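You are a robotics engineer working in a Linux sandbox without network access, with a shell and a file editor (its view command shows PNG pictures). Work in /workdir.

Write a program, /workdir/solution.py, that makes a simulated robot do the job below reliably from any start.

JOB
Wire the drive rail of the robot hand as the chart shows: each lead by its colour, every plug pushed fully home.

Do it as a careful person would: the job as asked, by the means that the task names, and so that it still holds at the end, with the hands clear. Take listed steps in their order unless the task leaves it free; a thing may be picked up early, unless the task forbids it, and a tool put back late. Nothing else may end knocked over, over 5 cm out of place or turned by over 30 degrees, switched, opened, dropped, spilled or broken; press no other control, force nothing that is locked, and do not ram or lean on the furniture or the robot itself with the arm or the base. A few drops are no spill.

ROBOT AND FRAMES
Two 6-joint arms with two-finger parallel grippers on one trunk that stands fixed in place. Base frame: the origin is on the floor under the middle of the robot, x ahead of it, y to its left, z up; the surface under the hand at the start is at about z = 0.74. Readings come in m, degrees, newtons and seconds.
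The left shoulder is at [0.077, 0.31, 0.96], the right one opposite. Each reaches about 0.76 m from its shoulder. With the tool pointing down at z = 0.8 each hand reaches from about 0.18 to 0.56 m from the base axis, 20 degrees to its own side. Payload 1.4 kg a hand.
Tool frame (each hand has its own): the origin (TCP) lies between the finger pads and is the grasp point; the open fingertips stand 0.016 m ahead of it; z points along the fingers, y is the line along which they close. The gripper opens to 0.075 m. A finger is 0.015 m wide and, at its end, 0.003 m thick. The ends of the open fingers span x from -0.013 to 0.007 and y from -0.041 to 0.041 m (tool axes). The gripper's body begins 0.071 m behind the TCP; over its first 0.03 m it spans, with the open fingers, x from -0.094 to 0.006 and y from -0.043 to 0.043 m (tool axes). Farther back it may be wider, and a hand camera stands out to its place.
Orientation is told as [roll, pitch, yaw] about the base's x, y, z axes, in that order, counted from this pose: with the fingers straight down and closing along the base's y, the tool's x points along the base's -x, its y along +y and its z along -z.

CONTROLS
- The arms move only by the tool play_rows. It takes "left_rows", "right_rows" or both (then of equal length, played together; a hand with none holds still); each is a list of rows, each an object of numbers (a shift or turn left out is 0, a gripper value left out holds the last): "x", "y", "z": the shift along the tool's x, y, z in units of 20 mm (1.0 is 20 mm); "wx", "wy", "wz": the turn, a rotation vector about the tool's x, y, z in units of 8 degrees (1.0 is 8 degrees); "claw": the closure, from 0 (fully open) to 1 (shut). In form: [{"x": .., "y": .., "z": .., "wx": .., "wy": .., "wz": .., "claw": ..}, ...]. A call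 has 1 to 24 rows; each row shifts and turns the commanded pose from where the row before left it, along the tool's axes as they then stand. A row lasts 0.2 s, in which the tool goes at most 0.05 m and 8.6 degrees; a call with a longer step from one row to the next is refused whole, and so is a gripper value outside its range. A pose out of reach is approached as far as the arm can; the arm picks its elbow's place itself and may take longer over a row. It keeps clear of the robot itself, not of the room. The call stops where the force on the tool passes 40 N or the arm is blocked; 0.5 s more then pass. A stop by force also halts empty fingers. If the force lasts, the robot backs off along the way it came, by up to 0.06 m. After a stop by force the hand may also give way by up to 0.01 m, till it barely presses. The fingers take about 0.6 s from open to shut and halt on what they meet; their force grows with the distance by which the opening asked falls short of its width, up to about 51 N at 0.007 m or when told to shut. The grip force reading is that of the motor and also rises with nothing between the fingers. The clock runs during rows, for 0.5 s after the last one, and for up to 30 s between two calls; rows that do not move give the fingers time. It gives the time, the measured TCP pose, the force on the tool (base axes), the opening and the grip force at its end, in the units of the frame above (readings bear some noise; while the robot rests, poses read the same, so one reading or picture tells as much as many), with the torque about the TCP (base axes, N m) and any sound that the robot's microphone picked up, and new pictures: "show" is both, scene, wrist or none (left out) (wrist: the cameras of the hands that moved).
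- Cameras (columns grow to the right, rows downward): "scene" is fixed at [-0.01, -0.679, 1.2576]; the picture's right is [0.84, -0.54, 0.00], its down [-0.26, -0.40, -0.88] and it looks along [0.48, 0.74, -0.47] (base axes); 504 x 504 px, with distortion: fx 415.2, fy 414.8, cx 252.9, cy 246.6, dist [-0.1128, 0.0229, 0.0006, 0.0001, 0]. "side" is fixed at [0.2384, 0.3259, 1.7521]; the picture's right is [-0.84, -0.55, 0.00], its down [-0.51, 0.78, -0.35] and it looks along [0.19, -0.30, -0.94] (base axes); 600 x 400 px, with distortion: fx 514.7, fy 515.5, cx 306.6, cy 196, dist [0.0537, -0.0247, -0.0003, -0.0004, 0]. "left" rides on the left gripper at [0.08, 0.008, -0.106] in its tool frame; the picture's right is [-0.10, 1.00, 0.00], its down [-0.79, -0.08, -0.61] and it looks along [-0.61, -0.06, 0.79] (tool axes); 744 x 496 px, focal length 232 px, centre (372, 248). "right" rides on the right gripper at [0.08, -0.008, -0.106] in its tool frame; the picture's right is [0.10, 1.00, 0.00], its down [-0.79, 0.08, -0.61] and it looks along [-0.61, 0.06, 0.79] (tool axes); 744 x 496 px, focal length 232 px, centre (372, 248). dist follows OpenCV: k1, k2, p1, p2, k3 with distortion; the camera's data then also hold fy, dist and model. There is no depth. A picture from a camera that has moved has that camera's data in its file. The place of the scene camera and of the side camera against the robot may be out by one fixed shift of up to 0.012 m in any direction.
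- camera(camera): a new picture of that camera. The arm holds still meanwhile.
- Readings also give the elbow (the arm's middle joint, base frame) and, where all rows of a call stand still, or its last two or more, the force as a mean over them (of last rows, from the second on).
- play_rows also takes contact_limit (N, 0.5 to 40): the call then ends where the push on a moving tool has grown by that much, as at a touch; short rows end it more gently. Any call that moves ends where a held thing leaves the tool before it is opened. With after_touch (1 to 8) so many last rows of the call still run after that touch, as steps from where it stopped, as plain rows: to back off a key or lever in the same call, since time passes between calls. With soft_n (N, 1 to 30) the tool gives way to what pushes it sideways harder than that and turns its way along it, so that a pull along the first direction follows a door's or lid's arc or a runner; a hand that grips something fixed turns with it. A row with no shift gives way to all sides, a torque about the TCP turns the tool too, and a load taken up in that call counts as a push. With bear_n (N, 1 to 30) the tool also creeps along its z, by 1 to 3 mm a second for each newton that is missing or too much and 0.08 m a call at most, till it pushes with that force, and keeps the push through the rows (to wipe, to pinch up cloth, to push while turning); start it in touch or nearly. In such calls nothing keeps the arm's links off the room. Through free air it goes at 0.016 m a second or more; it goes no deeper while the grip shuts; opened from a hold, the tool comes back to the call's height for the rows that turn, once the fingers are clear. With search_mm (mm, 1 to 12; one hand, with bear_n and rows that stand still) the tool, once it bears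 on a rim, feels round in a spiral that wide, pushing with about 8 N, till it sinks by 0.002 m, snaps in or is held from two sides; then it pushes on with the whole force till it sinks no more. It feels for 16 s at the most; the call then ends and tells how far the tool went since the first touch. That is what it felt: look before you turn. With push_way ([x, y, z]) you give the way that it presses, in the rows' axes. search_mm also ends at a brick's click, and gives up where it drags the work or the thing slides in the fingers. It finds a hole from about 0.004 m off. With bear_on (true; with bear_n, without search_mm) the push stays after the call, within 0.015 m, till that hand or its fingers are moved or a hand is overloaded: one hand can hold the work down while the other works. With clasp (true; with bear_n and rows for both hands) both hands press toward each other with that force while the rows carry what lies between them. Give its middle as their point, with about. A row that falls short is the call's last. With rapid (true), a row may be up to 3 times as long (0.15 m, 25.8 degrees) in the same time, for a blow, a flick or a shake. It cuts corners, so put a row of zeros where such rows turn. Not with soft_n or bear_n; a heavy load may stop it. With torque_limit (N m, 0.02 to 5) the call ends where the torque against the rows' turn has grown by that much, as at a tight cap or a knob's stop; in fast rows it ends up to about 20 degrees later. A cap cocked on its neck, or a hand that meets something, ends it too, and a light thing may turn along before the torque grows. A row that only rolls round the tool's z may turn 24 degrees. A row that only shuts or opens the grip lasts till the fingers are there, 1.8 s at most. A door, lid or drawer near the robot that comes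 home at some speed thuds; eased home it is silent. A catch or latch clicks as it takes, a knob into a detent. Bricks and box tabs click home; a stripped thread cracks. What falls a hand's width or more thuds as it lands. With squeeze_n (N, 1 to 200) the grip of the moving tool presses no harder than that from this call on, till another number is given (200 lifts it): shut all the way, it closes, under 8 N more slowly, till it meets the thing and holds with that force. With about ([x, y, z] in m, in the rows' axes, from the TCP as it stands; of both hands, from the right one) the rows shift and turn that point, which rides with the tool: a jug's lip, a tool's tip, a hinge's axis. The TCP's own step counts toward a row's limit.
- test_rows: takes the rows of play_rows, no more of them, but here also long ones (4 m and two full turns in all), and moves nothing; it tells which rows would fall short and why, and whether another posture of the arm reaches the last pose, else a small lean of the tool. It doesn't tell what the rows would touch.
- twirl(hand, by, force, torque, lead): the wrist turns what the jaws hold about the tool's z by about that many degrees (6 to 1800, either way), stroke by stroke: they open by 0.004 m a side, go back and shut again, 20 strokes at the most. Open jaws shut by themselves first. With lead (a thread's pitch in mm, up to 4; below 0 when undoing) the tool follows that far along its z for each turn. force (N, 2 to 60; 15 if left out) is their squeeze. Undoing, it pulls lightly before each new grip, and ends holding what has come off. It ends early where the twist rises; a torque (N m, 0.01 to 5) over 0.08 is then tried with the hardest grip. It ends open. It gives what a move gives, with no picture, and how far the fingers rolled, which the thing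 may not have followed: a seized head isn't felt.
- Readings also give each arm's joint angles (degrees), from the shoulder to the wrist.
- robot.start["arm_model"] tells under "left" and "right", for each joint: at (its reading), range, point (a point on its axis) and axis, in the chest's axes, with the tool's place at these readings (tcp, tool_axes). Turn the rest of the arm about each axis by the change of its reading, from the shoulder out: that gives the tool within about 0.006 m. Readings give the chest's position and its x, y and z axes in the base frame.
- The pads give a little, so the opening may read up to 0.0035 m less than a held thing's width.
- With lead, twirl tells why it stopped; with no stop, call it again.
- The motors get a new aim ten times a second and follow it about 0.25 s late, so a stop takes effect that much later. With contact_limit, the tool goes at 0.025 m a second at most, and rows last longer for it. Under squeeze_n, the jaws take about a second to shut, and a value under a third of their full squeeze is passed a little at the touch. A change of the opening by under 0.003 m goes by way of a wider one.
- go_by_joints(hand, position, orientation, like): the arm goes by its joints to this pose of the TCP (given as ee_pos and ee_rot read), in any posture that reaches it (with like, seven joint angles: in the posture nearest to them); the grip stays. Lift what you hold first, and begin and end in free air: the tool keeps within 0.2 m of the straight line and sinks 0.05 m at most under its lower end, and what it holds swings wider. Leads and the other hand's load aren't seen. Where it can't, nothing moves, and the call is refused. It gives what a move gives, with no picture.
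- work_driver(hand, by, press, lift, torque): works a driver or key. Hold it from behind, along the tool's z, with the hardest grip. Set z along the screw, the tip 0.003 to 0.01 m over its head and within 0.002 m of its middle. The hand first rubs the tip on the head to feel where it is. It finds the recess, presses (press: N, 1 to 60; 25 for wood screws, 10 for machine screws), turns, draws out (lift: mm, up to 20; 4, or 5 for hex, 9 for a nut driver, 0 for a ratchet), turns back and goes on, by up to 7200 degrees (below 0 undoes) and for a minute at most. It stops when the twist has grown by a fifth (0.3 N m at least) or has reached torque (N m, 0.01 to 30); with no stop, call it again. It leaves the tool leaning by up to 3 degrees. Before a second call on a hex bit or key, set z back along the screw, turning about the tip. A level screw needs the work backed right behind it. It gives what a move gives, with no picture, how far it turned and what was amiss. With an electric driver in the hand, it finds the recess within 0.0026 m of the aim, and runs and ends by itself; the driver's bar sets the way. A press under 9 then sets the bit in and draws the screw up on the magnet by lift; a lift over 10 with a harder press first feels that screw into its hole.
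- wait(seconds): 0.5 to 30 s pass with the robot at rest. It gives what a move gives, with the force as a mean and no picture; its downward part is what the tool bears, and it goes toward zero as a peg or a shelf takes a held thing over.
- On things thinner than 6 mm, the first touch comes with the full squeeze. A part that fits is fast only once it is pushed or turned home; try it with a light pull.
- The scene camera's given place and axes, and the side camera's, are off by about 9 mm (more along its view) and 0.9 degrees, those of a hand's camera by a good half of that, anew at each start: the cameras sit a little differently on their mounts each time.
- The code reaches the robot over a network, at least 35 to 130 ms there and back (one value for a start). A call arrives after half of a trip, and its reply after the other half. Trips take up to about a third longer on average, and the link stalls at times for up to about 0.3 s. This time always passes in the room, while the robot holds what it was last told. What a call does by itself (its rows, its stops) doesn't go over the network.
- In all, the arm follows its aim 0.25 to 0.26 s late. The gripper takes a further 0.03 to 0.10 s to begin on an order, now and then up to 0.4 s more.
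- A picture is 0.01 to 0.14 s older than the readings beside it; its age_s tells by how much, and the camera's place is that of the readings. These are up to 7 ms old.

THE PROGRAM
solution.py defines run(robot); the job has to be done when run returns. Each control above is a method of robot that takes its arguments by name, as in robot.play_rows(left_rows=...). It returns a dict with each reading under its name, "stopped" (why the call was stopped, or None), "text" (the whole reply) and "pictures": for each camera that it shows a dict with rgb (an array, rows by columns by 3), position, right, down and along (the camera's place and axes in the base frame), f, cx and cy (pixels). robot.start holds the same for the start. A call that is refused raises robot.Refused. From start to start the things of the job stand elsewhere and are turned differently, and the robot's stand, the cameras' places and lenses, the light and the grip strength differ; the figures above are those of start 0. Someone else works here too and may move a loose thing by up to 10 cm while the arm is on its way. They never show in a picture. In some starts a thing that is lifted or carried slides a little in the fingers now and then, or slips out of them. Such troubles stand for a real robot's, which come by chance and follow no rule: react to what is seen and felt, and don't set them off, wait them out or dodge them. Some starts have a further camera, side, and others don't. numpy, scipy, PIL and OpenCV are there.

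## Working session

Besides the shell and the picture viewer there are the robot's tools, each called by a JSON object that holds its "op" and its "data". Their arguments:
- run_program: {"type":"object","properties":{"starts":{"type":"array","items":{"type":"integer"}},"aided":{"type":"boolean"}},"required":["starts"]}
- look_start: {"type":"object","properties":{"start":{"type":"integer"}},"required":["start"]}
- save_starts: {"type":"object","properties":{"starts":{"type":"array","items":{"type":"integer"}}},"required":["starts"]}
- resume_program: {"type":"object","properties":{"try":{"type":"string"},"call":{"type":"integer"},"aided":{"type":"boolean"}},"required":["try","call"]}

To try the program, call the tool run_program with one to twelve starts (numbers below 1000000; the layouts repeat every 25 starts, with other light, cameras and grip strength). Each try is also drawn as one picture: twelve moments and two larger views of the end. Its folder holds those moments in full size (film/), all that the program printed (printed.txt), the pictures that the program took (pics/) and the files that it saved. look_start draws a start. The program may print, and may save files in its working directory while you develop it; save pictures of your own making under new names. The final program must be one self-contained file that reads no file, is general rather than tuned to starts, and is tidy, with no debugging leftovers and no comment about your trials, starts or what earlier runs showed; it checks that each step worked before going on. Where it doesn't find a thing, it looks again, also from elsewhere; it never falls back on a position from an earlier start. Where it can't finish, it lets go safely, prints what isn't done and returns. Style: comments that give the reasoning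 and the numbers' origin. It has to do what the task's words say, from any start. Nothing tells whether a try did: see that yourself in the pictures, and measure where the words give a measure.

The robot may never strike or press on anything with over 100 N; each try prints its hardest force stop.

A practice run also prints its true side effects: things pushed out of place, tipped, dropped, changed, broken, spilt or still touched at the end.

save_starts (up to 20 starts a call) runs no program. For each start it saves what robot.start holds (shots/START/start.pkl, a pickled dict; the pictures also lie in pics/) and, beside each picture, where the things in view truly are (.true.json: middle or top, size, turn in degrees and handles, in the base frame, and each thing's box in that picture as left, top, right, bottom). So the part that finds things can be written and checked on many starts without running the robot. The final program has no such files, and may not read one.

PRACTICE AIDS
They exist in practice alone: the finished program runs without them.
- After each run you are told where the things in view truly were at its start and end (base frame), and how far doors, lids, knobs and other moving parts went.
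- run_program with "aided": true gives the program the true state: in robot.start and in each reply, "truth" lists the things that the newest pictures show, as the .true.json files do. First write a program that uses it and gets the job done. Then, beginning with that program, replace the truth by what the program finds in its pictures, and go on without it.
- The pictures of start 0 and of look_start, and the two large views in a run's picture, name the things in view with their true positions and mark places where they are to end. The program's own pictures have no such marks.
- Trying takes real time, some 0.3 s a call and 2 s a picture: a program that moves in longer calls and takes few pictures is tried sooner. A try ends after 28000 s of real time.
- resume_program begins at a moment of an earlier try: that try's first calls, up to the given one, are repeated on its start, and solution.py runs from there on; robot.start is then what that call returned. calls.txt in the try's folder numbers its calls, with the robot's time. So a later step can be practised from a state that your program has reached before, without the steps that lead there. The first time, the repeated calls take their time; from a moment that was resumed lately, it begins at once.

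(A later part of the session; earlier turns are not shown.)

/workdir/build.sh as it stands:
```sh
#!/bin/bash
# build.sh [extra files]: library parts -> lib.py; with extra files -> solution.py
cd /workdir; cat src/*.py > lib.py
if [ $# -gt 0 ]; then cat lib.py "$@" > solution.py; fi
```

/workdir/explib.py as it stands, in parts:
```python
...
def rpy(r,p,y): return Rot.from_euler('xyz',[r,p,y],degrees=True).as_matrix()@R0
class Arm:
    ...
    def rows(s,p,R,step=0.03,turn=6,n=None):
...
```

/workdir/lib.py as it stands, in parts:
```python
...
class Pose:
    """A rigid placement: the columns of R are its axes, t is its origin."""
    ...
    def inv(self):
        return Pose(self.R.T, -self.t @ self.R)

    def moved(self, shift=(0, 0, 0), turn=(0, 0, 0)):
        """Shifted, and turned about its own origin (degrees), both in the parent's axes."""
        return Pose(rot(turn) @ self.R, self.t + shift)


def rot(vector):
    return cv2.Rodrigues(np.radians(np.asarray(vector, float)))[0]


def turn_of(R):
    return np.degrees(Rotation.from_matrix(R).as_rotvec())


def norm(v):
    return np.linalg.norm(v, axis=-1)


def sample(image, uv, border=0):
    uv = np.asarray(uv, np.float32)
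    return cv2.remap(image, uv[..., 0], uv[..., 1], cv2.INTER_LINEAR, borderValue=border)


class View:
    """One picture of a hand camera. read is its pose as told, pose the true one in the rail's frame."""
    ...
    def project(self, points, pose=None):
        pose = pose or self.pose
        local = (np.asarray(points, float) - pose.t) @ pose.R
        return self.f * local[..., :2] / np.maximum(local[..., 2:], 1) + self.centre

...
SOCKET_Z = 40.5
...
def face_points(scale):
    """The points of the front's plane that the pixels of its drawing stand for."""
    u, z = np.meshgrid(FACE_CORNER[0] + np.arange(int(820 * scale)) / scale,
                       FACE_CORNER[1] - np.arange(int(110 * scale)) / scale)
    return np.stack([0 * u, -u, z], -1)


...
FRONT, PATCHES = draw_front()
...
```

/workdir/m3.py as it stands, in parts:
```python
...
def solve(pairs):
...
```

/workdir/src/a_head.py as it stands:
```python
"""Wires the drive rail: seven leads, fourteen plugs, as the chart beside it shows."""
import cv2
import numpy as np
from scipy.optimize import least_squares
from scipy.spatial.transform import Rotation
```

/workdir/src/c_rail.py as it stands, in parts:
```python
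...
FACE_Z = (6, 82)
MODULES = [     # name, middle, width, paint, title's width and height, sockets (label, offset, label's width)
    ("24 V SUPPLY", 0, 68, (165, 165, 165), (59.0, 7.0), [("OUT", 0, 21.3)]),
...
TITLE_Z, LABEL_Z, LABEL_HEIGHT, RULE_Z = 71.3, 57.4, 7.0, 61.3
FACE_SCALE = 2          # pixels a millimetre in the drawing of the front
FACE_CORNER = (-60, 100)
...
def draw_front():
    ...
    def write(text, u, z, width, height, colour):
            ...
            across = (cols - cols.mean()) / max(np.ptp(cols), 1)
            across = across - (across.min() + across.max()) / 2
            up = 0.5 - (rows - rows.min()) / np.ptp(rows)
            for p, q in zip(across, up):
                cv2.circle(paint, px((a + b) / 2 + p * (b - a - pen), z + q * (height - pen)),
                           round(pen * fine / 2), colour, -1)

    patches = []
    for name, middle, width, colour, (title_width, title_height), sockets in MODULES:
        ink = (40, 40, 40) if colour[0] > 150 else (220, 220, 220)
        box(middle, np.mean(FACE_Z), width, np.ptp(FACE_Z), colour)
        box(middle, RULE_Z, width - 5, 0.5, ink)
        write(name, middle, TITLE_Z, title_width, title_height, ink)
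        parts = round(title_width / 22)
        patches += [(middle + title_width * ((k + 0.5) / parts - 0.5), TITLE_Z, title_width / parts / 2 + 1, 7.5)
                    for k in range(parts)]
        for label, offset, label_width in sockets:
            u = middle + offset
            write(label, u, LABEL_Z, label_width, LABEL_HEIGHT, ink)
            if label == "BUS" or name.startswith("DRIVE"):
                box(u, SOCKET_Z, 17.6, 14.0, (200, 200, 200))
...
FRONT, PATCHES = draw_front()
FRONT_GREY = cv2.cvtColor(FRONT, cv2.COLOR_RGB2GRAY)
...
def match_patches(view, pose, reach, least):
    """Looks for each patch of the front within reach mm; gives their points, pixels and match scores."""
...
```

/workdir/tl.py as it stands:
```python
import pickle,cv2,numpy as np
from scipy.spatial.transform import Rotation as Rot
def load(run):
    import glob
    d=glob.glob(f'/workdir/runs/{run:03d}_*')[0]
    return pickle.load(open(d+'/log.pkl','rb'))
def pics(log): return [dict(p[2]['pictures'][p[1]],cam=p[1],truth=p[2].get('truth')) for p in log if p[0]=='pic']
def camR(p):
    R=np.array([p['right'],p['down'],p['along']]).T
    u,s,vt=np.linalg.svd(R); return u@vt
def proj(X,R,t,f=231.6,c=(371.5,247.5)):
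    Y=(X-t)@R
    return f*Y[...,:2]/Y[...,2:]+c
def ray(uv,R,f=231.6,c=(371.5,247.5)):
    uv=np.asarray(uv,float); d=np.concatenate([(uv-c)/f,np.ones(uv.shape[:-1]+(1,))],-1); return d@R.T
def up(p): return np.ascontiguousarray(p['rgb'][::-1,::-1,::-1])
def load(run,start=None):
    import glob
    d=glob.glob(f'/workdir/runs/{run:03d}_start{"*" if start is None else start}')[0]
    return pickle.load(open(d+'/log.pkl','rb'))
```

View /workdir/v/a.png

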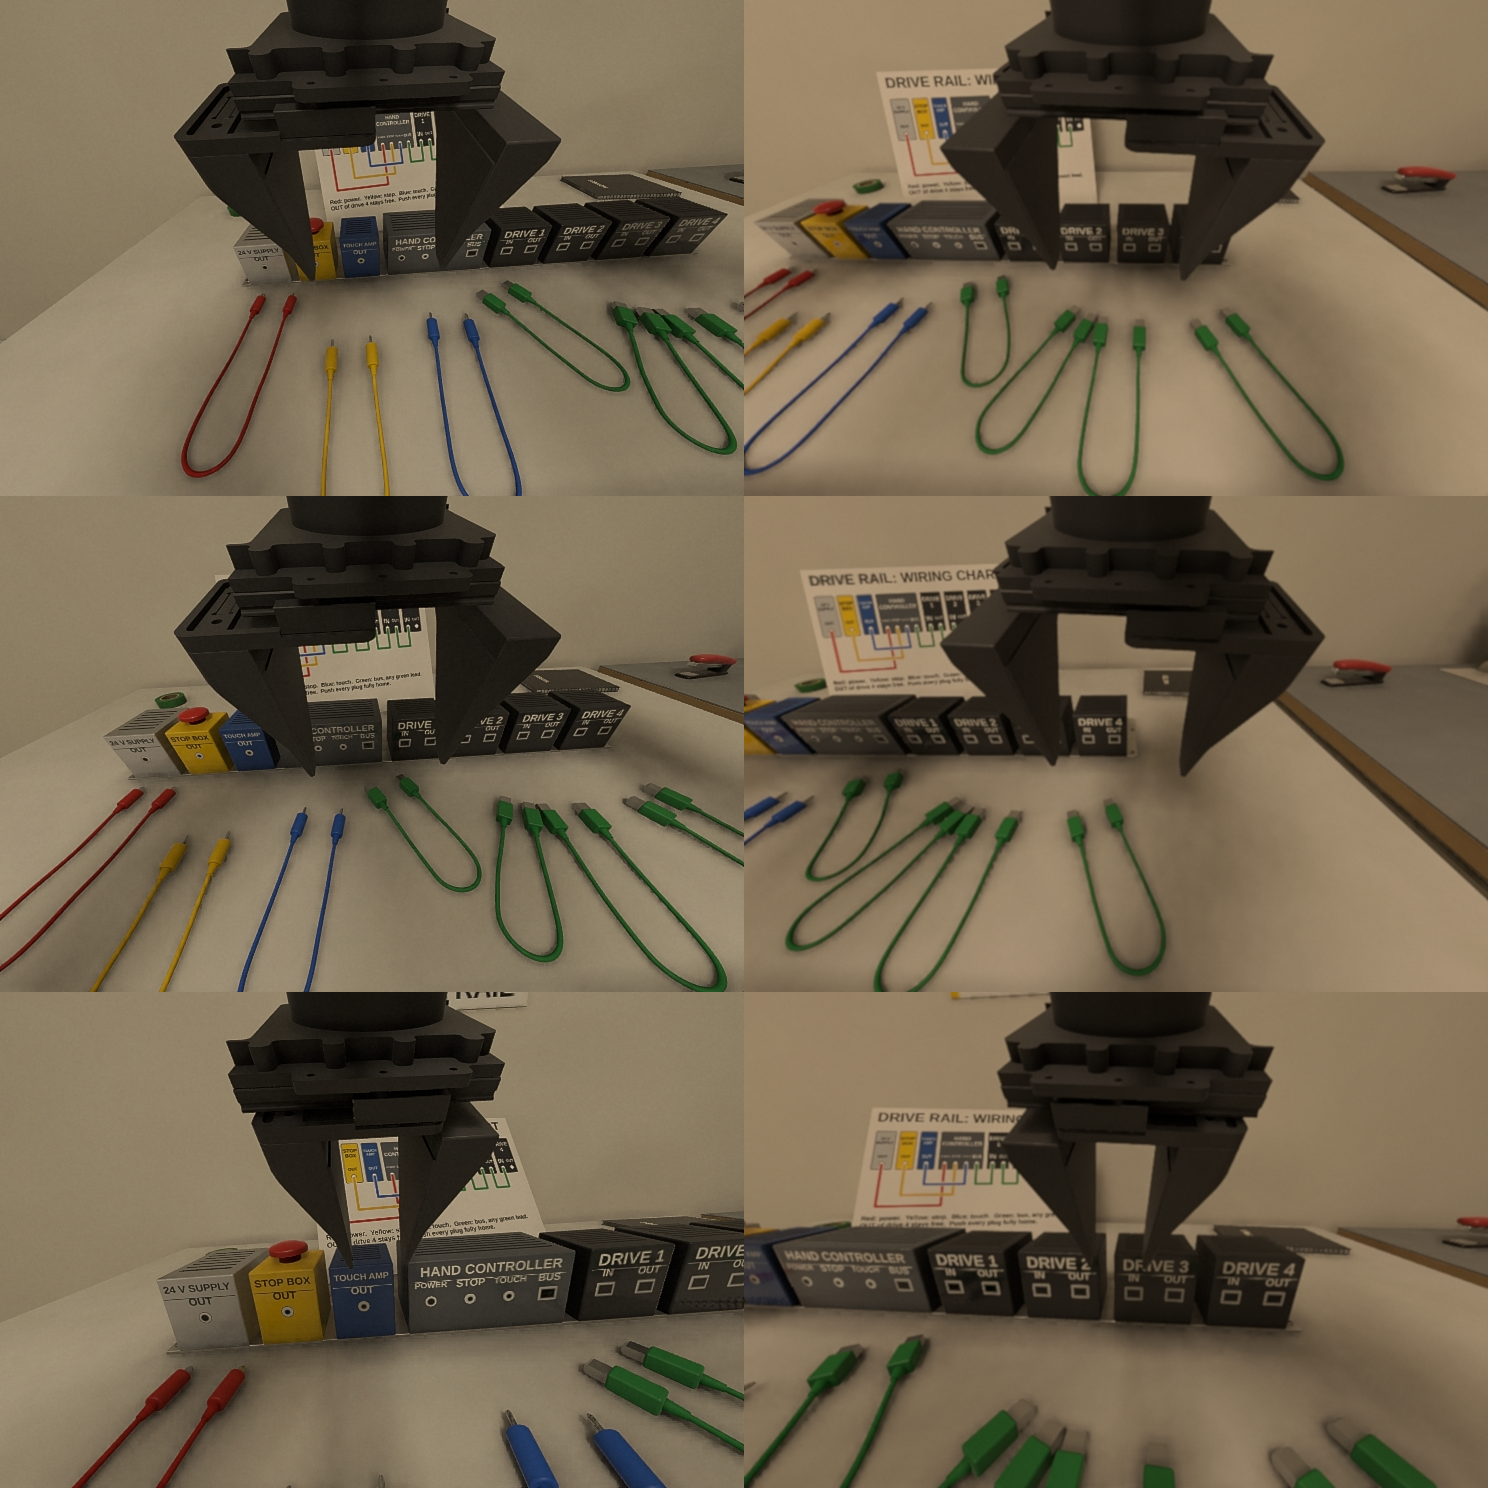

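```bash
cd /workdir && cat >> src/c_rail.py <<'E'


def fit_camera(view, guess, points, pixels, spread):
    """The camera pose that maps points to pixels; spread (mm, degrees) is the trust in the guess."""
    weight = 1 / np.repeat(spread, 3)
    x = np.zeros(6)

    def misses(x):
        return (view.project(points, guess.moved(x[:3], x[3:])) - pixels).ravel()

    for scale in (4, 2, 1, 0.5, 0.3, 0.3):      # pixels; a shrinking scale sheds patches that are half hidden
        miss = misses(x)
        slope = np.array([(misses(x + step) - miss) / 0.01 for step in 0.01 * np.eye(6)]).T
        trust = np.repeat(1 / (1 + (norm(miss.reshape(-1, 2)) / scale) ** 2), 2) / 0.3 ** 2
        x -= np.linalg.solve(slope.T * trust @ slope + np.diag(weight ** 2),
                             slope.T @ (trust * miss) + weight ** 2 * x)
    return guess.moved(x[:3], x[3:]), int((norm(misses(x).reshape(-1, 2)) < 1).sum())


def follow_rail(view, guess, spread, reaches=(7, 2)):
    """Refines a camera pose on the rail's print. Gives the pose and the number of patches that agree."""
    pose, agree = guess, 0
    for reach in reaches:
        points, pixels, _ = match_patches(view, pose, reach, 0.6)
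        if len(points) < 5:
            return guess, 0
        pose, agree = fit_camera(view, guess, points, pixels, spread)
    return pose, agree


def search_rail(view):
    """Finds the rail with no earlier knowledge but that it stands level, ahead of the camera."""
    cell = 5    # mm a pixel: the modules' colours and gaps are enough for a first guess
    small = cv2.resize(FRONT, None, fx=1 / cell / FACE_SCALE, fy=1 / cell / FACE_SCALE,
                       interpolation=cv2.INTER_AREA)
    small = np.log(small + 15)
    image = np.log(cv2.GaussianBlur(view.rgb, (0, 0), 1.2) + 15)
    image -= image.mean((0, 1))
    small -= small.mean((0, 1))
    u, z = np.meshgrid(np.arange(-900, 900, cell), np.arange(160, -70, -cell))
    plane = np.stack([0 * u, -u, z], -1)
    found = []
    for distance in 170 * 1.07 ** np.arange(15):
        for yaw in range(-18, 19, 3):
            for roll in (-4, -2, 0, 2, 4):
                pose = Pose(rot((roll, 0, yaw)) @ view.read.R, (-distance, 0, view.read.t[2] - TABLE_Z))
                score = cv2.matchTemplate(sample(image, view.project(plane, pose)), small, cv2.TM_CCOEFF_NORMED)
                row, col = np.unravel_index(score.argmax(), score.shape)
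                shift = (0, u[row, col] - FACE_CORNER[0] - cell / 2, FACE_CORNER[1] - cell / 2 - z[row, col])
                found.append((score.max(), pose.moved(shift)))
    found.sort(key=lambda f: -f[0])
    return max((follow_rail(view, pose, (20, 4), (9, 9, 5, 2)) for _, pose in found[:8]), key=lambda f: f[1])
E
echo "TABLE_Z = 740" >> src/a_head.py; ./build.sh; cat > m10.py <<'E'
from lib import *
import tl,time,pickle
OUT={}
for s in range(12):
    P=tl.pics(tl.load(5,s)); V=[View(p) for p in P]; line=''
    for k in (0,1):
        t=time.time(); v=V[6+k]; v.pose,n=search_rail(v); line+=f' | {n} {time.time()-t:.1f}s '
        E=v.pose.R@v.read.R.T; line+=f'{np.round(turn_of(E),1)} {np.round(v.pose.t-v.read.t)} '
        for j in (0,2,4):
            w=V[j+k]; g=Pose(E@w.read.R,v.pose.t+E@(w.read.t-v.read.t)); w.pose,n=follow_rail(w,g,(10,2),(12,7,2)); line+=f' {n}'
    print(s,line)
    OUT[s]=[v.pose for v in V]
pickle.dump(OUT,open('poses5.pkl','wb'))
E
python3 m10.py
```

```text
0  | 0 5.3s [-4.  0. -0.] [-628. -267. -692.]  0 0 0 | 51 6.3s [-0.9 -0.7  2.2] [-547. -286. -737.]  34 40 42
1  | 40 5.4s [ 1.1 -3.6 -2.5] [-503. -330. -738.]  48 40 0 | 44 5.5s [-2.8 -2.1  2. ] [-496. -329. -736.]  47 0 43
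2  | 4 5.0s [-5.   0.4 -3.1] [-514. -366. -715.]  6 0 47 | 40 5.5s [ 3.1  0.9 -1. ] [-494. -384. -740.]  36 0 0
3  | 0 5.3s [-4.  0. -6.] [-548. -235. -718.]  5 0 0 | 49 6.3s [-0.3  0.4  1.4] [-497. -293. -737.]  43 43 42
4  | 40 5.4s [1.8 1.2 0.3] [-490. -387. -738.]  43 40 43 | 40 5.7s [-0.7  0.5 -1.1] [-489. -387. -740.]  41 41 35
5  | 11 6.1s [-4.9  1.8 -3.9] [-542. -314. -738.]  39 0 0 | 48 6.2s [-0.7  0.6  1. ] [-538. -343. -741.]  36 38 42
6  | 43 6.0s [-0.9  2.3  1.6] [-540. -388. -741.]  41 43 0 | 39 5.1s [ 0.8  3.2 -1.3] [-537. -389. -745.]  44 0 9
7  | 45 6.1s [-1.6 -0.8  1.1] [-543. -390. -744.]  42 46 41 | 46 6.4s [ 0.7 -0.7  1.1] [-544. -384. -741.]  40 36 40
8  | 9 5.8s [-1.3  1.5 -4.3] [-552. -309. -746.]  39 0 12 | 45 5.5s [-0.7  1.6  0.8] [-538. -339. -742.]  32 36 43
9  | 0 5.1s [ 4. -0. 12.] [-488. -711. -732.]  0 0 0 | 49 5.9s [ 0.8 -0.3  1.2] [-502. -291. -732.]  44 43 29
10  | 42 6.5s [ 0.3 -1.8  3.1] [-547. -396. -742.]  42 33 42 | 45 4.8s [-0.7 -2.5  1.9] [-547. -389. -738.]  36 36 39
11  | 50 5.3s [ 1.6  3.6 -1.2] [-549. -429. -738.]  40 0 32 | 43 6.1s [-2.   2.5  2.6] [-542. -439. -741.]  43 34 0
```

```bash
cd /workdir && cat > m11.py <<'E'
from lib import *
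import tl,pickle
OUT=pickle.load(open('poses5.pkl','rb')); rows=[]
for s in range(12):
    P=tl.pics(tl.load(5,s)); r=[]
    for k in (6,7):
        v=View(P[k]); r.append(sample(v.rgb,v.project(face_points(1),OUT[s][k])))
    rows.append(np.hstack(r))
cv2.imwrite('v/a.png',np.clip(np.vstack(rows)[...,::-1]*1.4,0,255).astype(np.uint8))
E
python3 m11.py
```

```text
(no output)
```

View /workdir/v/a.png

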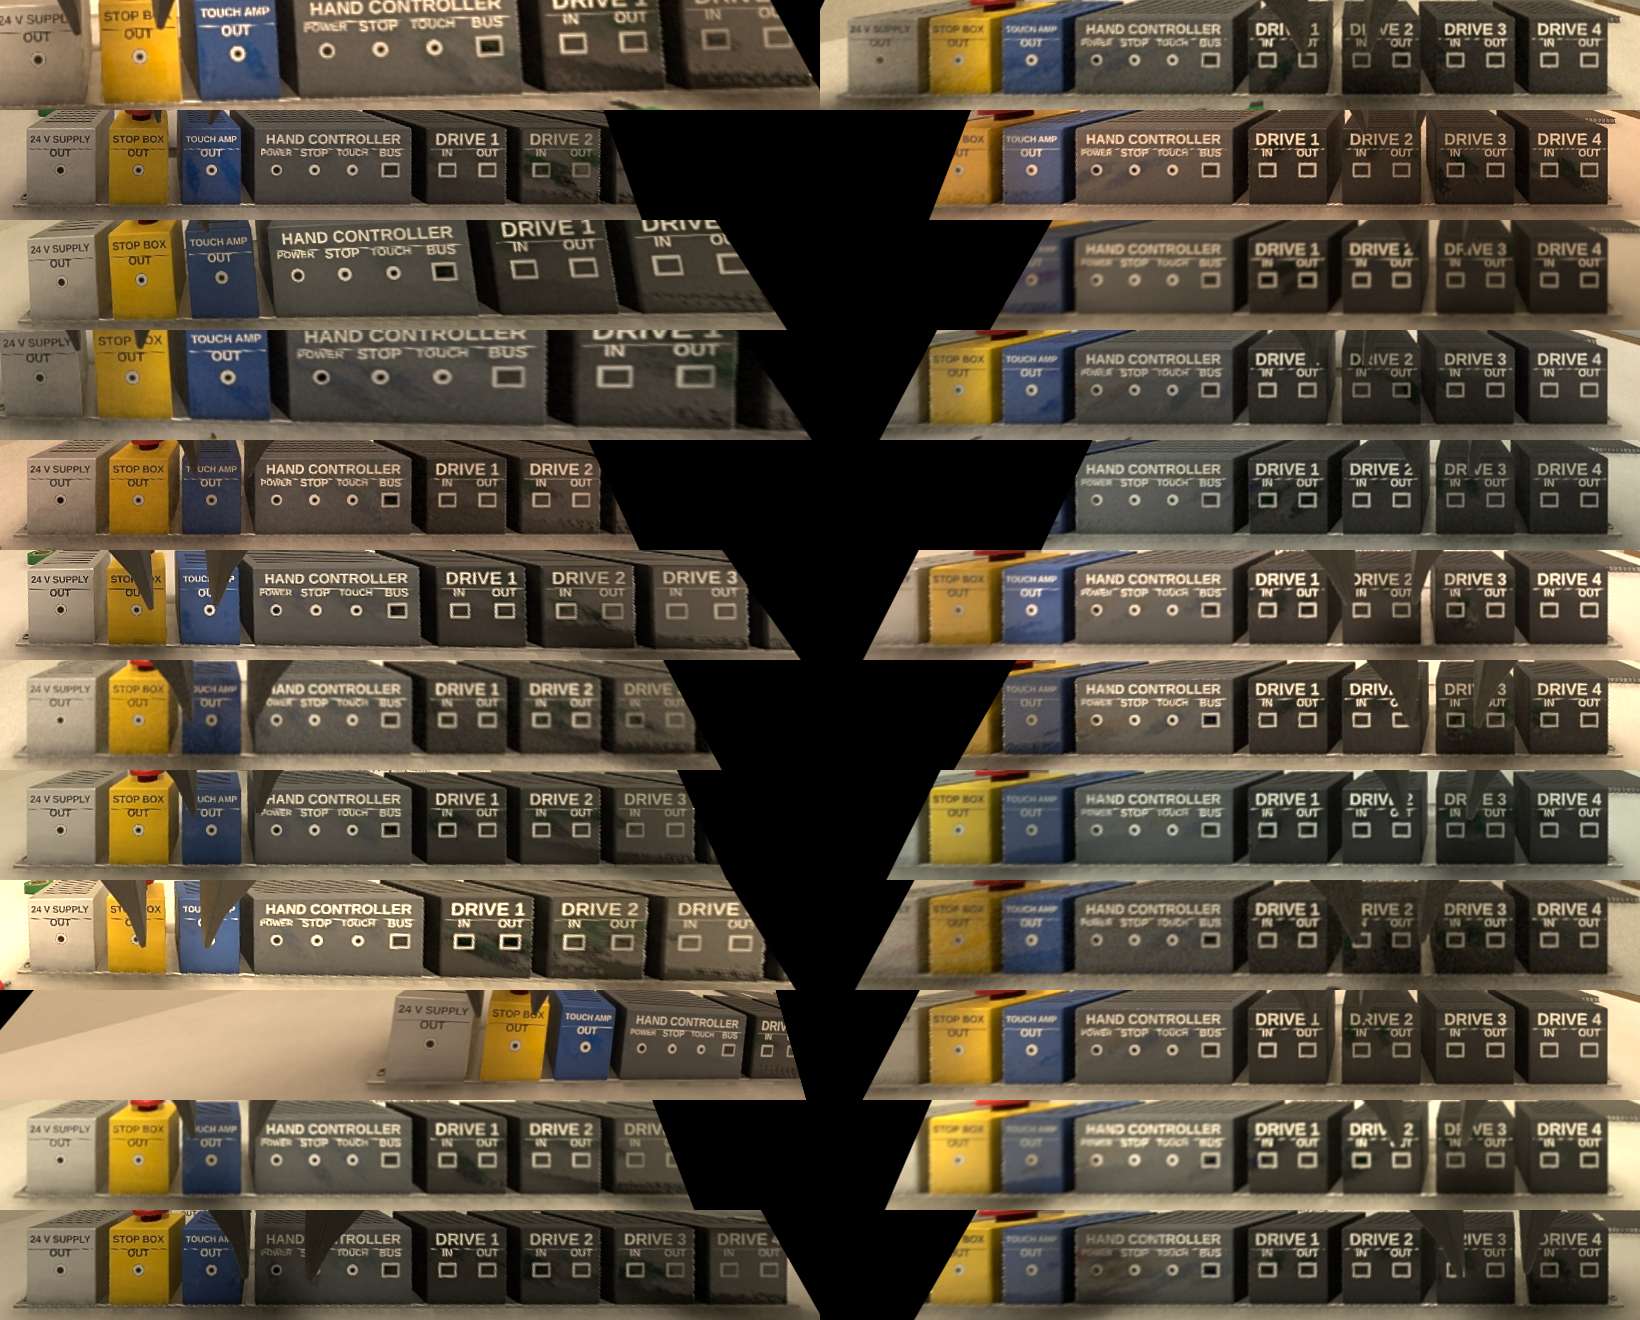

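```bash
cd /workdir && python3 - <<'E'
s=open('src/c_rail.py').read()
s=s[:s.index('def search_rail')]+'''def search_rail(view):
    """Finds the rail with no earlier knowledge but that it stands level, ahead of the camera.

    Pieces of the front are sought at many distances and angles; the best finds are grown into whole fits.
    """
    cell = 2    # mm a pixel

    def detail(grey):
        grey = np.log(grey + 15)
        return cv2.GaussianBlur(grey, (0, 0), 0.8) - cv2.GaussianBlur(grey, (0, 0), 3)

    small = detail(FRONT_GREY[::cell * FACE_SCALE, ::cell * FACE_SCALE])
    pieces = [(a, small[(FACE_CORNER[1] - 78) // cell:(FACE_CORNER[1] - 28) // cell,
                        (a - FACE_CORNER[0]) // cell:(b - FACE_CORNER[0]) // cell])
              for a, b in ((-30, 176), (200, 346), (372, 536), (560, 724))]
    u, z = np.meshgrid(np.arange(-700, 700, cell), np.arange(130, -30, -cell))
    plane = np.stack([0 * u, -u, z], -1)
    found = [[] for _ in pieces]
    for distance in 150 * 1.04 ** np.arange(28):
        for yaw in (-15, -10, -5, 0, 5, 10, 15):
            pose = Pose(rot((0, 0, yaw)) @ view.read.R, (-distance, 0, view.read.t[2] - TABLE_Z))
            flat = detail(sample(view.grey, view.project(plane, pose), float(view.grey.mean())))
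            for finds, (start, piece) in zip(found, pieces):
                score = cv2.matchTemplate(flat + 0.01 * np.float32(u % 4), piece, cv2.TM_CCOEFF_NORMED)
                row, col = np.unravel_index(score.argmax(), score.shape)
                finds.append((score.max(), pose.moved((0, u[row, col] - start, 78 - z[row, col]))))
    guesses = [pose for finds in found for _, pose in sorted(finds, key=lambda f: -f[0])[:3]]
    return max((follow_rail(view, pose, (20, 4), (6, 6, 6, 6, 2)) for pose in guesses), key=lambda f: f[1])
'''
s=s.replace("for scale in (4, 2, 1, 0.5, 0.3, 0.3):","for scale in (3, 2, 1, 0.5, 0.3, 0.3):")
open('src/c_rail.py','w').write(s)
s=open('m10.py').read()
s=s.replace("v.pose.t+E@(w.read.t-v.read.t)","v.pose.t+(w.read.t-v.read.t)")
open('m10.py','w').write(s)
E
./build.sh; python3 m10.py
```

```text
0  | 35 3.6s [-1.  -1.5  2.7] [-551. -294. -741.]  50 33 42 | 51 4.3s [-0.9 -0.7  2.2] [-547. -286. -737.]  34 40 42
1  | 40 4.2s [ 1.1 -3.6 -2.5] [-503. -330. -738.]  48 40 0 | 44 5.0s [-2.8 -2.1  2. ] [-496. -329. -736.]  47 20 43
2  | 36 4.5s [-0.  -2.6  2.3] [-494. -388. -744.]  46 36 47 | 40 3.5s [ 3.1  0.9 -1. ] [-494. -384. -740.]  16 15 8
3  | 33 3.6s [0.2 2.4 1.9] [-502. -290. -742.]  46 0 46 | 49 4.2s [-0.3  0.4  1.4] [-497. -293. -737.]  43 43 32
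4  | 40 3.9s [1.8 1.2 0.3] [-490. -387. -738.]  43 40 43 | 40 3.6s [-0.7  0.5 -1.1] [-488. -387. -740.]  41 41 35
5  | 43 3.5s [-3.8  1.4 -1.2] [-544. -330. -739.]  39 0 0 | 48 4.7s [-0.7  0.6  1. ] [-538. -343. -741.]  36 38 42
6  | 43 3.7s [-0.9  2.3  1.6] [-540. -388. -741.]  41 43 38 | 39 3.7s [ 0.8  3.2 -1.3] [-537. -389. -745.]  44 0 9
7  | 45 4.1s [-1.6 -0.8  1.1] [-543. -390. -744.]  42 46 41 | 46 4.7s [ 0.7 -0.7  1.1] [-544. -384. -741.]  40 36 40
8  | 38 4.8s [-0.2  3.7 -0.7] [-549. -329. -735.]  39 0 35 | 45 4.1s [-0.7  1.5  0.8] [-538. -339. -742.]  32 36 8
9  | 29 3.3s [-2.9 -0.1  3. ] [-487. -289. -740.]  43 0 16 | 49 4.1s [ 0.8 -0.3  1.2] [-501. -291. -732.]  44 43 40
10  | 42 4.3s [ 0.3 -1.8  3.1] [-547. -396. -742.]  42 40 42 | 45 4.0s [-0.7 -2.5  1.9] [-547. -389. -738.]  36 36 39
11  | 50 3.9s [ 1.6  3.6 -1.2] [-549. -428. -738.]  40 0 0 | 43 3.4s [-2.   2.5  2.6] [-542. -439. -741.]  43 34 0
```

```bash
cd /workdir && cat > m12.py <<'E'
from lib import *
import tl,time,pickle
OUT=pickle.load(open('poses5.pkl','rb'))
def joints(model,q,chest):
    T=Pose(); out=[]
    for at,pt,ax,a in zip(model['at'],model['point'],model['axis'],q):
        pt=1000*np.array(pt); ax=np.array(ax)
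        if not ax.any(): continue
        ax=ax/norm(ax); out.append((T(pt)+chest,T.R@ax)); Rj=rot(ax*(a-at)); T=T*Pose(Rj,pt-Rj@pt)
    return out
ALL={}
for s in range(12):
    log=tl.load(5,s); st=log[0][1]; L=[l for l in log if l[0]=='pic']; V=[View(l[2]['pictures'][l[1]]) for l in L]
    for k,side in enumerate(('left','right')):
        D=[]
        for j in (0,2,4,6):
            v=V[j+k]; v.pose,n=follow_rail(v,OUT[s][j+k],(10,2))
            if n<25: v.pose,n=search_rail(v); v.pose,n=follow_rail(v,v.pose,(10,2))
            D.append((v.read,v.pose,n,joints(st['arm_model'][side],L[j+k][2][side+'_joint angles'],1000*np.array(st['chest position']))))
        ALL[s,side]=D
pickle.dump(ALL,open('all5.pkl','wb'))
E
python3 m12.py; cat > m13.py <<'E'
from lib import *
import pickle
ALL=pickle.load(open('all5.pkl','rb'))
np.set_printoptions(suppress=True,linewidth=200)
for s in range(12):
    def pred(x,k,read,J):
        y=x[4+12*k:16+12*k]; T=read*Pose(rot(y[9:12]),y[6:9])
        for (pt,ax),d in list(zip(J,y[:6]))[::-1]:
            Rj=rot(ax*d); T=Pose(Rj,pt-Rj@pt)*T
        return Pose(rot((0,0,x[3])),x[:3])*T
    def f(x):
        r=[]
        for k,side in enumerate(('left','right')):
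            for read,pose,n,J in ALL[s,side]:
                T=pred(x,k,read,J); r+=list(np.r_[(T.t-pose.t)/1,turn_of(T.R@pose.R.T)/.2]*(n>20))
        return np.r_[r,x[4:]/np.tile([1,1,1,3,3,3,3,3,3,.4,.4,.4],2),(x[2]+740)/3]
    so=least_squares(f,np.r_[-500,-350,-740,np.zeros(25)]); x=so.x; r=so.fun[:48].reshape(8,6)
    print(s,min(d[2] for sd in('left','right') for d in ALL[s,sd]),np.round(x[:4],1),'rms',np.round(r.std(0)*[1,1,1,.2,.2,.2],2),'\n   L',np.round(x[4:16],1),'R',np.round(x[16:],1))
E
python3 m13.py
```

```text
0 33 [-549.7 -284.  -739.7   -0.1] rms [0.3  0.35 0.95 0.12 0.1  0.1 ] 
   L [-0.  -0.2  0.  -0.8  0.5  2.7 -4.  -1.  -3.6 -0.3  0.3  0.4] R [-0.2 -0.1 -0.2  0.1 -0.6 -2.3  3.3  2.1  1.2 -0.7  0.  -0.2]
1 40 [-507.9 -330.5 -737.9    0.9] rms [0.4  0.43 0.8  0.12 0.14 0.11] 
   L [ 0.9  0.4 -0.3 -2.8 -0.2 -2.8 -3.7  1.2 -0.3 -0.9  0.1  0.3] R [-0.3 -0.  -0.  -1.2  1.9 -2.7  3.8  2.4  3.  -0.6  0.  -0.2]
2 36 [-498.1 -385.4 -739.8    0.3] rms [0.43 0.29 0.8  0.14 0.12 0.12] 
   L [ 0.5  0.3  0.2 -1.5  1.4  1.8  1.2 -1.6  1.7 -1.1  0.3  0.1] R [-1.2  0.2  0.1  0.3 -2.6  2.  -1.4  1.3  3.4 -0.5 -0.1  0.1]
3 33 [-491.7 -289.3 -739.8   -0.6] rms [0.33 0.25 0.73 0.16 0.14 0.09] 
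   L [-1.1  0.1  0.3  2.9 -0.6  1.4 -1.5 -1.9 -2.4 -0.6  0.6  0.5] R [ 0.2 -0.1  0.1  1.2 -1.1 -1.3  1.2  1.4  0.6 -1.1 -0.1 -0.2]
4 35 [-486.7 -388.  -739.5   -0.1] rms [0.41 0.26 0.9  0.14 0.11 0.1 ] 
   L [ 0.3  0.   0.5  1.5  1.5 -0.2 -0.8  2.2  2.5 -0.4 -0.   0. ] R [ 0.4 -0.2  0.6  1.1  1.   1.2  1.   0.5  5.1 -0.7 -0.  -0. ]
5 36 [-543.1 -334.3 -739.8    0.1] rms [0.41 0.21 1.03 0.09 0.12 0.11] 
   L [-1.1  0.4  0.   0.7 -4.5  0.2  3.3  1.7  1.7 -0.6 -0.1 -0.2] R [-0.6 -0.1  0.5  0.  -0.7 -1.5 -3.8 -0.5  6.7 -0.3 -0.3 -0.1]
6 34 [-533.9 -387.6 -740.6    0.3] rms [0.73 0.33 1.15 0.14 0.15 0.09] 
   L [ 0.1  0.5  0.2  2.2 -0.8  2.   0.7  0.8  3.9 -0.8  0.2  0.1] R [-0.7  0.   0.7  2.8 -1.3  1.9 -0.7 -2.2  7.2 -0.5 -0.1 -0. ]
7 36 [-549.4 -384.5 -740.8   -0.3] rms [0.53 0.34 0.94 0.08 0.17 0.1 ] 
   L [-0.5  0.1  0.3 -1.  -1.   1.6 -2.  -1.2  3.5 -0.5  0.2  0.2] R [-0.2 -0.   0.2 -1.1 -1.7 -0.8  1.7  0.2  3.9 -0.3 -0.4 -0.4]
8 32 [-537.6 -333.7 -738.2   -0. ] rms [0.45 0.43 0.74 0.14 0.1  0.12] 
   L [-0.3  0.6 -0.1  3.6 -1.3 -0.4  0.5  2.7 -1.8 -0.5 -0.2 -0.2] R [-0.2  0.4  0.3  1.5 -0.8 -0.7 -0.9 -1.2  5.7 -0.8 -0.2 -0.2]
9 27 [-497.  -282.6 -738.    -1.2] rms [0.32 0.32 0.57 0.14 0.15 0.11] 
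   L [-1.7  0.   0.6 -0.8 -1.6  3.6  2.6  0.4  4.4 -0.2  0.7  0.3] R [ 0.2  0.3 -0.5  0.3 -2.  -1.4 -2.6  3.3 -1.9 -1.  -0.3 -0.1]
10 36 [-554.3 -388.  -739.    -0.1] rms [0.48 0.3  0.8  0.12 0.11 0.08] 
   L [ 0.6  0.6 -0.4 -1.1  2.4  2.8 -0.3 -1.1  2.1 -0.4  0.2  0.1] R [ 0.4  0.1  0.  -1.8  0.4 -1.9 -0.1  2.   2.4 -0.9  0.  -0. ]
11 34 [-535.5 -430.9 -738.9   -0.2] rms [0.33 0.42 0.82 0.1  0.12 0.09] 
   L [ 0.1  0.5  0.3  3.7  0.3 -0.8 -2.2  1.6 -1.4 -0.7 -0.3 -0.1] R [ 0.1  0.1  0.4  2.2 -0.5 -2.6  1.3 -1.5  3.8 -0.4  0.1 -0. ]
```

```bash
cd /workdir
cat > m14.py <<'E'
from lib import *
import tl,pickle
from scipy.sparse import lil_matrix
np.set_printoptions(suppress=True,linewidth=200)
ALL=pickle.load(open('all5.pkl','rb')); OBS=[]
for s in range(12):
    L=[l for l in tl.load(5,s) if l[0]=='pic']
    for k,side in enumerate(('left','right')):
        for j,(read,pose,n,J) in zip((0,2,4,6),ALL[s,side]):
            v=View(L[j+k][2]['pictures'][side]); v.pose=pose
            pts,px,sc=match_patches(v,pose,2,.75)
            idx=np.array([np.argmin(norm(PATCHES[:,:2]-[-p[1],p[2]])) for p in pts])
            v.rgb=v.grey=None
            OBS.append((v,pts,px,idx,j==6))
N=len(PATCHES); sock=PATCHES[:,1]==SOCKET_Z
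def f(x):
    d=np.c_[np.where(sock,x[-1],0),x[6*len(OBS):-1].reshape(N,2)]; r=[]
    for i,(v,pts,px,idx,near) in enumerate(OBS):
        r.append((v.project(pts+d[idx],v.pose.moved(x[6*i:6*i+3],x[6*i+3:6*i+6]))-px).ravel()*(1 if near else .5))
    us=PATCHES[sock,0]
    return np.r_[np.concatenate(r),d[sock,2].mean()*100,(d[sock,2]*(us-us.mean())).mean(),d[sock,1][:7].mean()*100,(d[sock,1][6]-d[sock,1][0])*100,d[:,1:].ravel()*.01]
x=np.zeros(6*len(OBS)+2*N+1)
rows=np.cumsum([0]+[2*len(o[1]) for o in OBS])
for it in range(5):
    r=f(x); Jm=np.zeros((len(r),len(x)))
    for c in range(6):
        y=x.copy(); y[c:6*len(OBS):6]+=.01; g=(f(y)-r)/.01
        for i in range(len(OBS)): Jm[rows[i]:rows[i+1],6*i+c]=g[rows[i]:rows[i+1]]
    for c in range(6*len(OBS),len(x)):
        y=x.copy(); y[c]+=.01; Jm[:,c]=(f(y)-r)/.01
    w=np.ones(len(r)); w[:rows[-1]]=1/(1+(r[:rows[-1]]/.15)**2)
    x-=np.linalg.solve(Jm.T*w@Jm+1e-6*np.eye(len(x)),Jm.T@(w*r))
print('med',np.median(np.abs(r)),'socket dx',x[-1],'mean pose change',x[:6*len(OBS)].reshape(-1,6).mean(0))
for (u,z,_,_),d in zip(PATCHES,x[6*len(OBS):-1].reshape(N,2)): print(f'{u:.0f},{z:.0f}: {-d[0]:.2f} {d[1]:.2f}',end=' | ')
E
python3 m14.py
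```

```text
med 0.016600552532779034 socket dx -0.12676905908647093 mean pose change [ 0.17978974  0.18467167  0.65046537 -0.01154506  0.10414401 -0.03381191]
-20,71: 0.02 0.13 | 0,71: 0.55 -0.01 | 20,71: 0.82 0.05 | 0,40: 0.00 -0.07 | 0,57: -0.01 0.23 | 65,71: -0.01 0.12 | 91,71: 0.04 0.17 | 78,40: 0.02 -0.04 | 78,57: -0.10 0.23 | 138,71: -0.43 0.08 | 164,71: -0.36 0.18 | 151,40: 0.03 0.07 | 151,57: -0.15 0.24 | 218,71: 0.03 0.11 | 240,71: 0.07 0.14 | 262,71: -0.09 0.17 | 284,71: -0.09 0.05 | 306,71: -0.06 0.16 | 328,71: -0.04 0.08 | 216,40: -0.01 0.05 | 216,57: -0.15 0.34 | 254,40: -0.01 0.05 | 254,57: -0.34 0.29 | 292,40: -0.04 0.05 | 292,57: -0.47 0.39 | 330,40: 0.00 -0.02 | 330,57: -0.06 0.27 | 386,71: 0.29 0.01 | 407,71: 0.30 0.04 | 428,71: -0.00 0.00 | 387,40: 0.01 -0.02 | 387,57: -0.31 0.16 | 427,40: -0.00 -0.03 | 427,57: -0.04 0.23 | 480,71: 0.48 -0.12 | 501,71: 0.33 -0.03 | 522,71: 0.15 0.04 | 481,40: 0.02 -0.03 | 481,57: -0.25 0.17 | 521,40: 0.02 -0.01 | 521,57: 0.01 0.23 | 574,71: 0.92 -0.04 | 595,71: 0.32 0.12 | 616,71: -0.23 -0.08 | 575,40: 0.06 -0.00 | 575,57: -0.23 0.17 | 615,40: 0.08 -0.00 | 615,57: 0.07 0.23 | 668,71: 0.49 0.02 | 689,71: 0.72 0.06 | 710,71: 1.37 -0.03 | 669,40: 0.10 -0.00 | 669,57: -0.18 0.17 | 709,40: 0.12 -0.00 | 709,57: 0.13 0.26 | 
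```

```bash
cd /workdir && python3 - <<'E'
s=open('src/c_rail.py').read()
a=s.index('MODULES = ['); b=s.index('FACE_SCALE = 2')
s=s[:a]+'''DRIVE_SOCKETS = [("IN", -20, 9.7), ("OUT", 20, 21.3)]
# Name, middle, width, paint, title (middle, width, height), sockets (label, offset, the label's width).
MODULES = [
    ("24 V SUPPLY", 0, 68, (165, 165, 165), (0.4, 60.0, 7.0), [("OUT", 0, 21.3)]),
    ("STOP BOX", 78, 58, (220, 170, 20), (78.0, 50.5, 7.0), [("OUT", 0, 21.3)]),
    ("TOUCH AMP", 151, 58, (45, 85, 160), (150.6, 50.3, 6.2), [("OUT", 0, 21.3)]),
    ("HAND CONTROLLER", 273, 156, (90, 92, 95), (273.0, 133.2, 9.3),
     [("POWER", -57, 30.3), ("STOP", -19, 27.0), ("TOUCH", 19, 29.8), ("BUS", 57, 21.0)]),
    ("DRIVE 1", 407, 80, (50, 50, 50), (407.0, 61.3, 11.2), DRIVE_SOCKETS),
    ("DRIVE 2", 501, 80, (50, 50, 50), (501.3, 61.6, 11.2), DRIVE_SOCKETS),
    ("DRIVE 3", 595, 80, (50, 50, 50), (595.3, 60.3, 11.2), DRIVE_SOCKETS),
    ("DRIVE 4", 689, 80, (50, 50, 50), (689.8, 63.2, 11.2), DRIVE_SOCKETS),
]
TITLE_Z, LABEL_Z, LABEL_HEIGHT, RULE_Z = 71.35, 57.6, 7.0, 61.5
'''+s[b:]
s=s.replace("(title_width, title_height), sockets","(title_u, title_width, title_height), sockets").replace("write(name, middle,","write(name, title_u,")
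open('src/c_rail.py','w').write(s)
E
./build.sh; python3 -c "
from tl import *
rows=[]
for s,k in ((2,0),(2,1),(5,0),(0,1)):
    P=pics(load(5,s)); m=np.max([up(P[k+j]) for j in (0,2,4)],0)
    rows.append(cv2.resize(np.clip(m[225:295,270:470]*1.6,0,255).astype(np.uint8),None,fx=4,fy=4,interpolation=cv2.INTER_CUBIC))
cv2.imwrite('v/a.png',np.vstack([np.hstack(rows[:2]),np.hstack(rows[2:])]))
"
```

```text
(no output)
```

View /workdir/v/a.png

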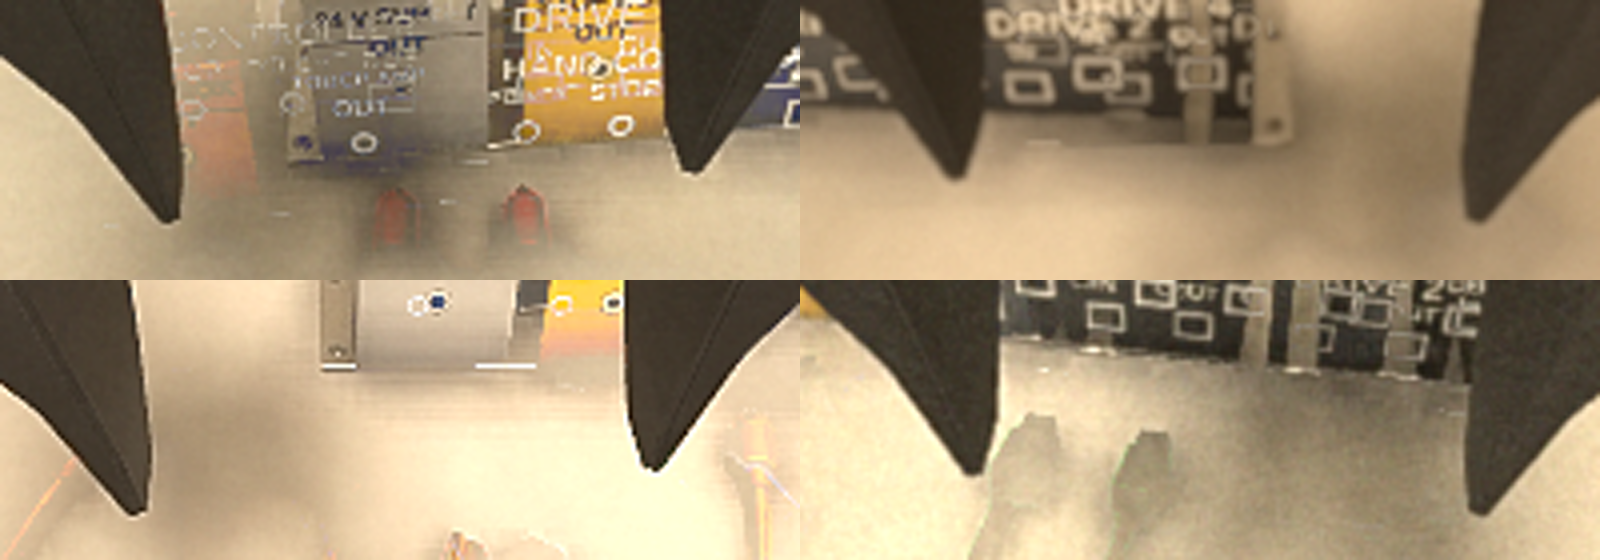

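```bash
cd /workdir && cat > m15.py <<'E'
from lib import *
import tl
from explib import rpy
from scipy.optimize import minimize
np.set_printoptions(suppress=True,linewidth=200)
C=[]
for s in range(12):
    log=tl.load(5,s); st=log[0][1]; L=[l for l in log if l[0]=='pic']
    for k,side in enumerate(('left','right')):
        V=[View(L[j+k][2]['pictures'][side]) for j in (0,2,4)]+[View(st['pictures'][side])]
        r=L[k][2]; tool=Pose(rpy(*r[side+'_ee_rot']),1000*np.array(r[side+'_ee_pos']))
        v=V[0]; v.grey=np.max([w.grey for w in V],0); v.grey=cv2.GaussianBlur(np.minimum(v.grey,np.percentile(v.grey[205:235,300:440],50)),(0,0),.7); v.rgb=None
        C.append((v,tool.inv()*v.read))
def outline(sh):
    return np.array([(-5.5-12*sh[0],0,4),(-5.5+sh[1],0,16),(6,0,16),(6,sh[2],16),(6-sh[4],sh[3],4)])
def samples(v,m,sh):
    o=outline(sh); P=[];N=[]
    for sg in(1,-1):
        q=o*[1,sg,1]+[0,sg*37.5,0]
        for a,b,n in zip(q[:-1],q[1:],(10,10,4,16)):
            f=((np.arange(n)+.5)/n)[:,None]; P.append(a+f*(b-a)); d=np.diff(v.project([a,b],m),axis=0)[0]; N.append(np.tile(sg*np.array([d[1],-d[0]])/norm(d),(n,1)))
    return np.vstack(P),np.vstack(N)
def score(v,m,P,N,D,gap=1.):
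    uv=v.project(P[None]-D[:,None],m); return (sample(v.grey,uv+gap*N)-sample(v.grey,uv-gap*N)).mean(1)
def fit(v,m,sh):
    P,N=samples(v,m,sh); d=np.zeros(3)
    for step,n,gap in((1,11,1.5),(.25,6,1),(.08,4,1)):
        g=d+step*np.mgrid[-n:n+1,-n:n+1,-n:n+1].reshape(3,-1).T; sc=score(v,m,P,N,g,gap); d=g[sc.argmax()]
    return d,sc.max()
sh=np.array([.93,0,2,10,0])
for it in range(4):
    F=[fit(v,m,sh) for v,m in C]; D=np.array([f[0] for f in F]); print(np.round(sh,2),'mean',np.round(D[0::2].mean(0),2),np.round(D[1::2].mean(0),2),'sd',np.round(D.std(0),2),np.mean([f[1] for f in F]))
    def cost(y):
        s2=np.r_[.93,y[:4]]; return -sum(score(v,m,*samples(v,m,s2),(d+y[4:])[None])[0]/f[1] for (v,m),d,f in zip(C,D,F))
    y=minimize(cost,np.r_[sh[1:],0,0,0],method='Powell',options=dict(xtol=.02,ftol=1e-4)).x; sh=np.r_[.93,y[:4]]
print(np.round(D,1).T)
rows=[]
for (v,m),d in list(zip(C,D))[:8]:
    P,N=samples(v,m,sh); uv=v.project(P-d,m); im=cv2.cvtColor(cv2.resize(np.clip(v.grey*1.6,0,255).astype(np.uint8),None,fx=4,fy=4,interpolation=cv2.INTER_CUBIC),8)
    for p in uv: cv2.circle(im,tuple(np.round(p*4+1.5).astype(int)),1,(0,0,255),-1)
    rows.append(im[::-1,::-1][235*4:295*4,275*4:470*4])
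cv2.imwrite('v/a.png',np.vstack([np.hstack(rows[i:i+2]) for i in (0,2,4)]))
E
python3 m15.py
```

```text
[ 0.93  0.    2.   10.    0.  ] mean [-0.12 -1.27  1.32] [-2.64  0.6   1.53] sd [3.62 3.01 4.61] 41.823605
[0.93 1.09 2.7  5.16 0.42] mean [-0.28 -1.33  1.33] [-2.8   0.62  1.49] sd [3.6  3.   4.61] 61.052074
[0.93 1.14 2.7  5.17 0.42] mean [-0.26 -1.32  1.33] [-2.8   0.62  1.51] sd [3.59 3.01 4.58] 61.06473
[0.93 1.14 2.7  5.17 0.42] mean [-0.26 -1.33  1.34] [-2.8   0.62  1.51] sd [3.59 3.01 4.58] 61.067318
[[ 3.1 -1.2  1.4 -3.3 -2.4 -1.7  7.4 -0.7 -5.2 -6.1 -2.4 -6.2 -3.5 -3.6 -1.  -2.4  3.6 -5.  -8.8 -0.6  1.2 -2.7  3.6 -0.3]
 [-3.1  3.6  2.6  6.2  2.8  2.1 -3.  -2.8 -2.8 -1.  -2.2 -5.2 -4.3  0.3 -3.9  2.8 -1.1  1.3  0.4 -2.6 -1.7 -2.2  0.3  4.9]
 [-1.2 -2.8 -2.2 -1.1  4.9  3.1 -3.2 -3.7  2.3  4.2  1.8  7.2  4.9  7.3  7.2  4.6 -6.4  5.3  7.2 -9.1  4.8  0.7 -4.1  2.2]]
```

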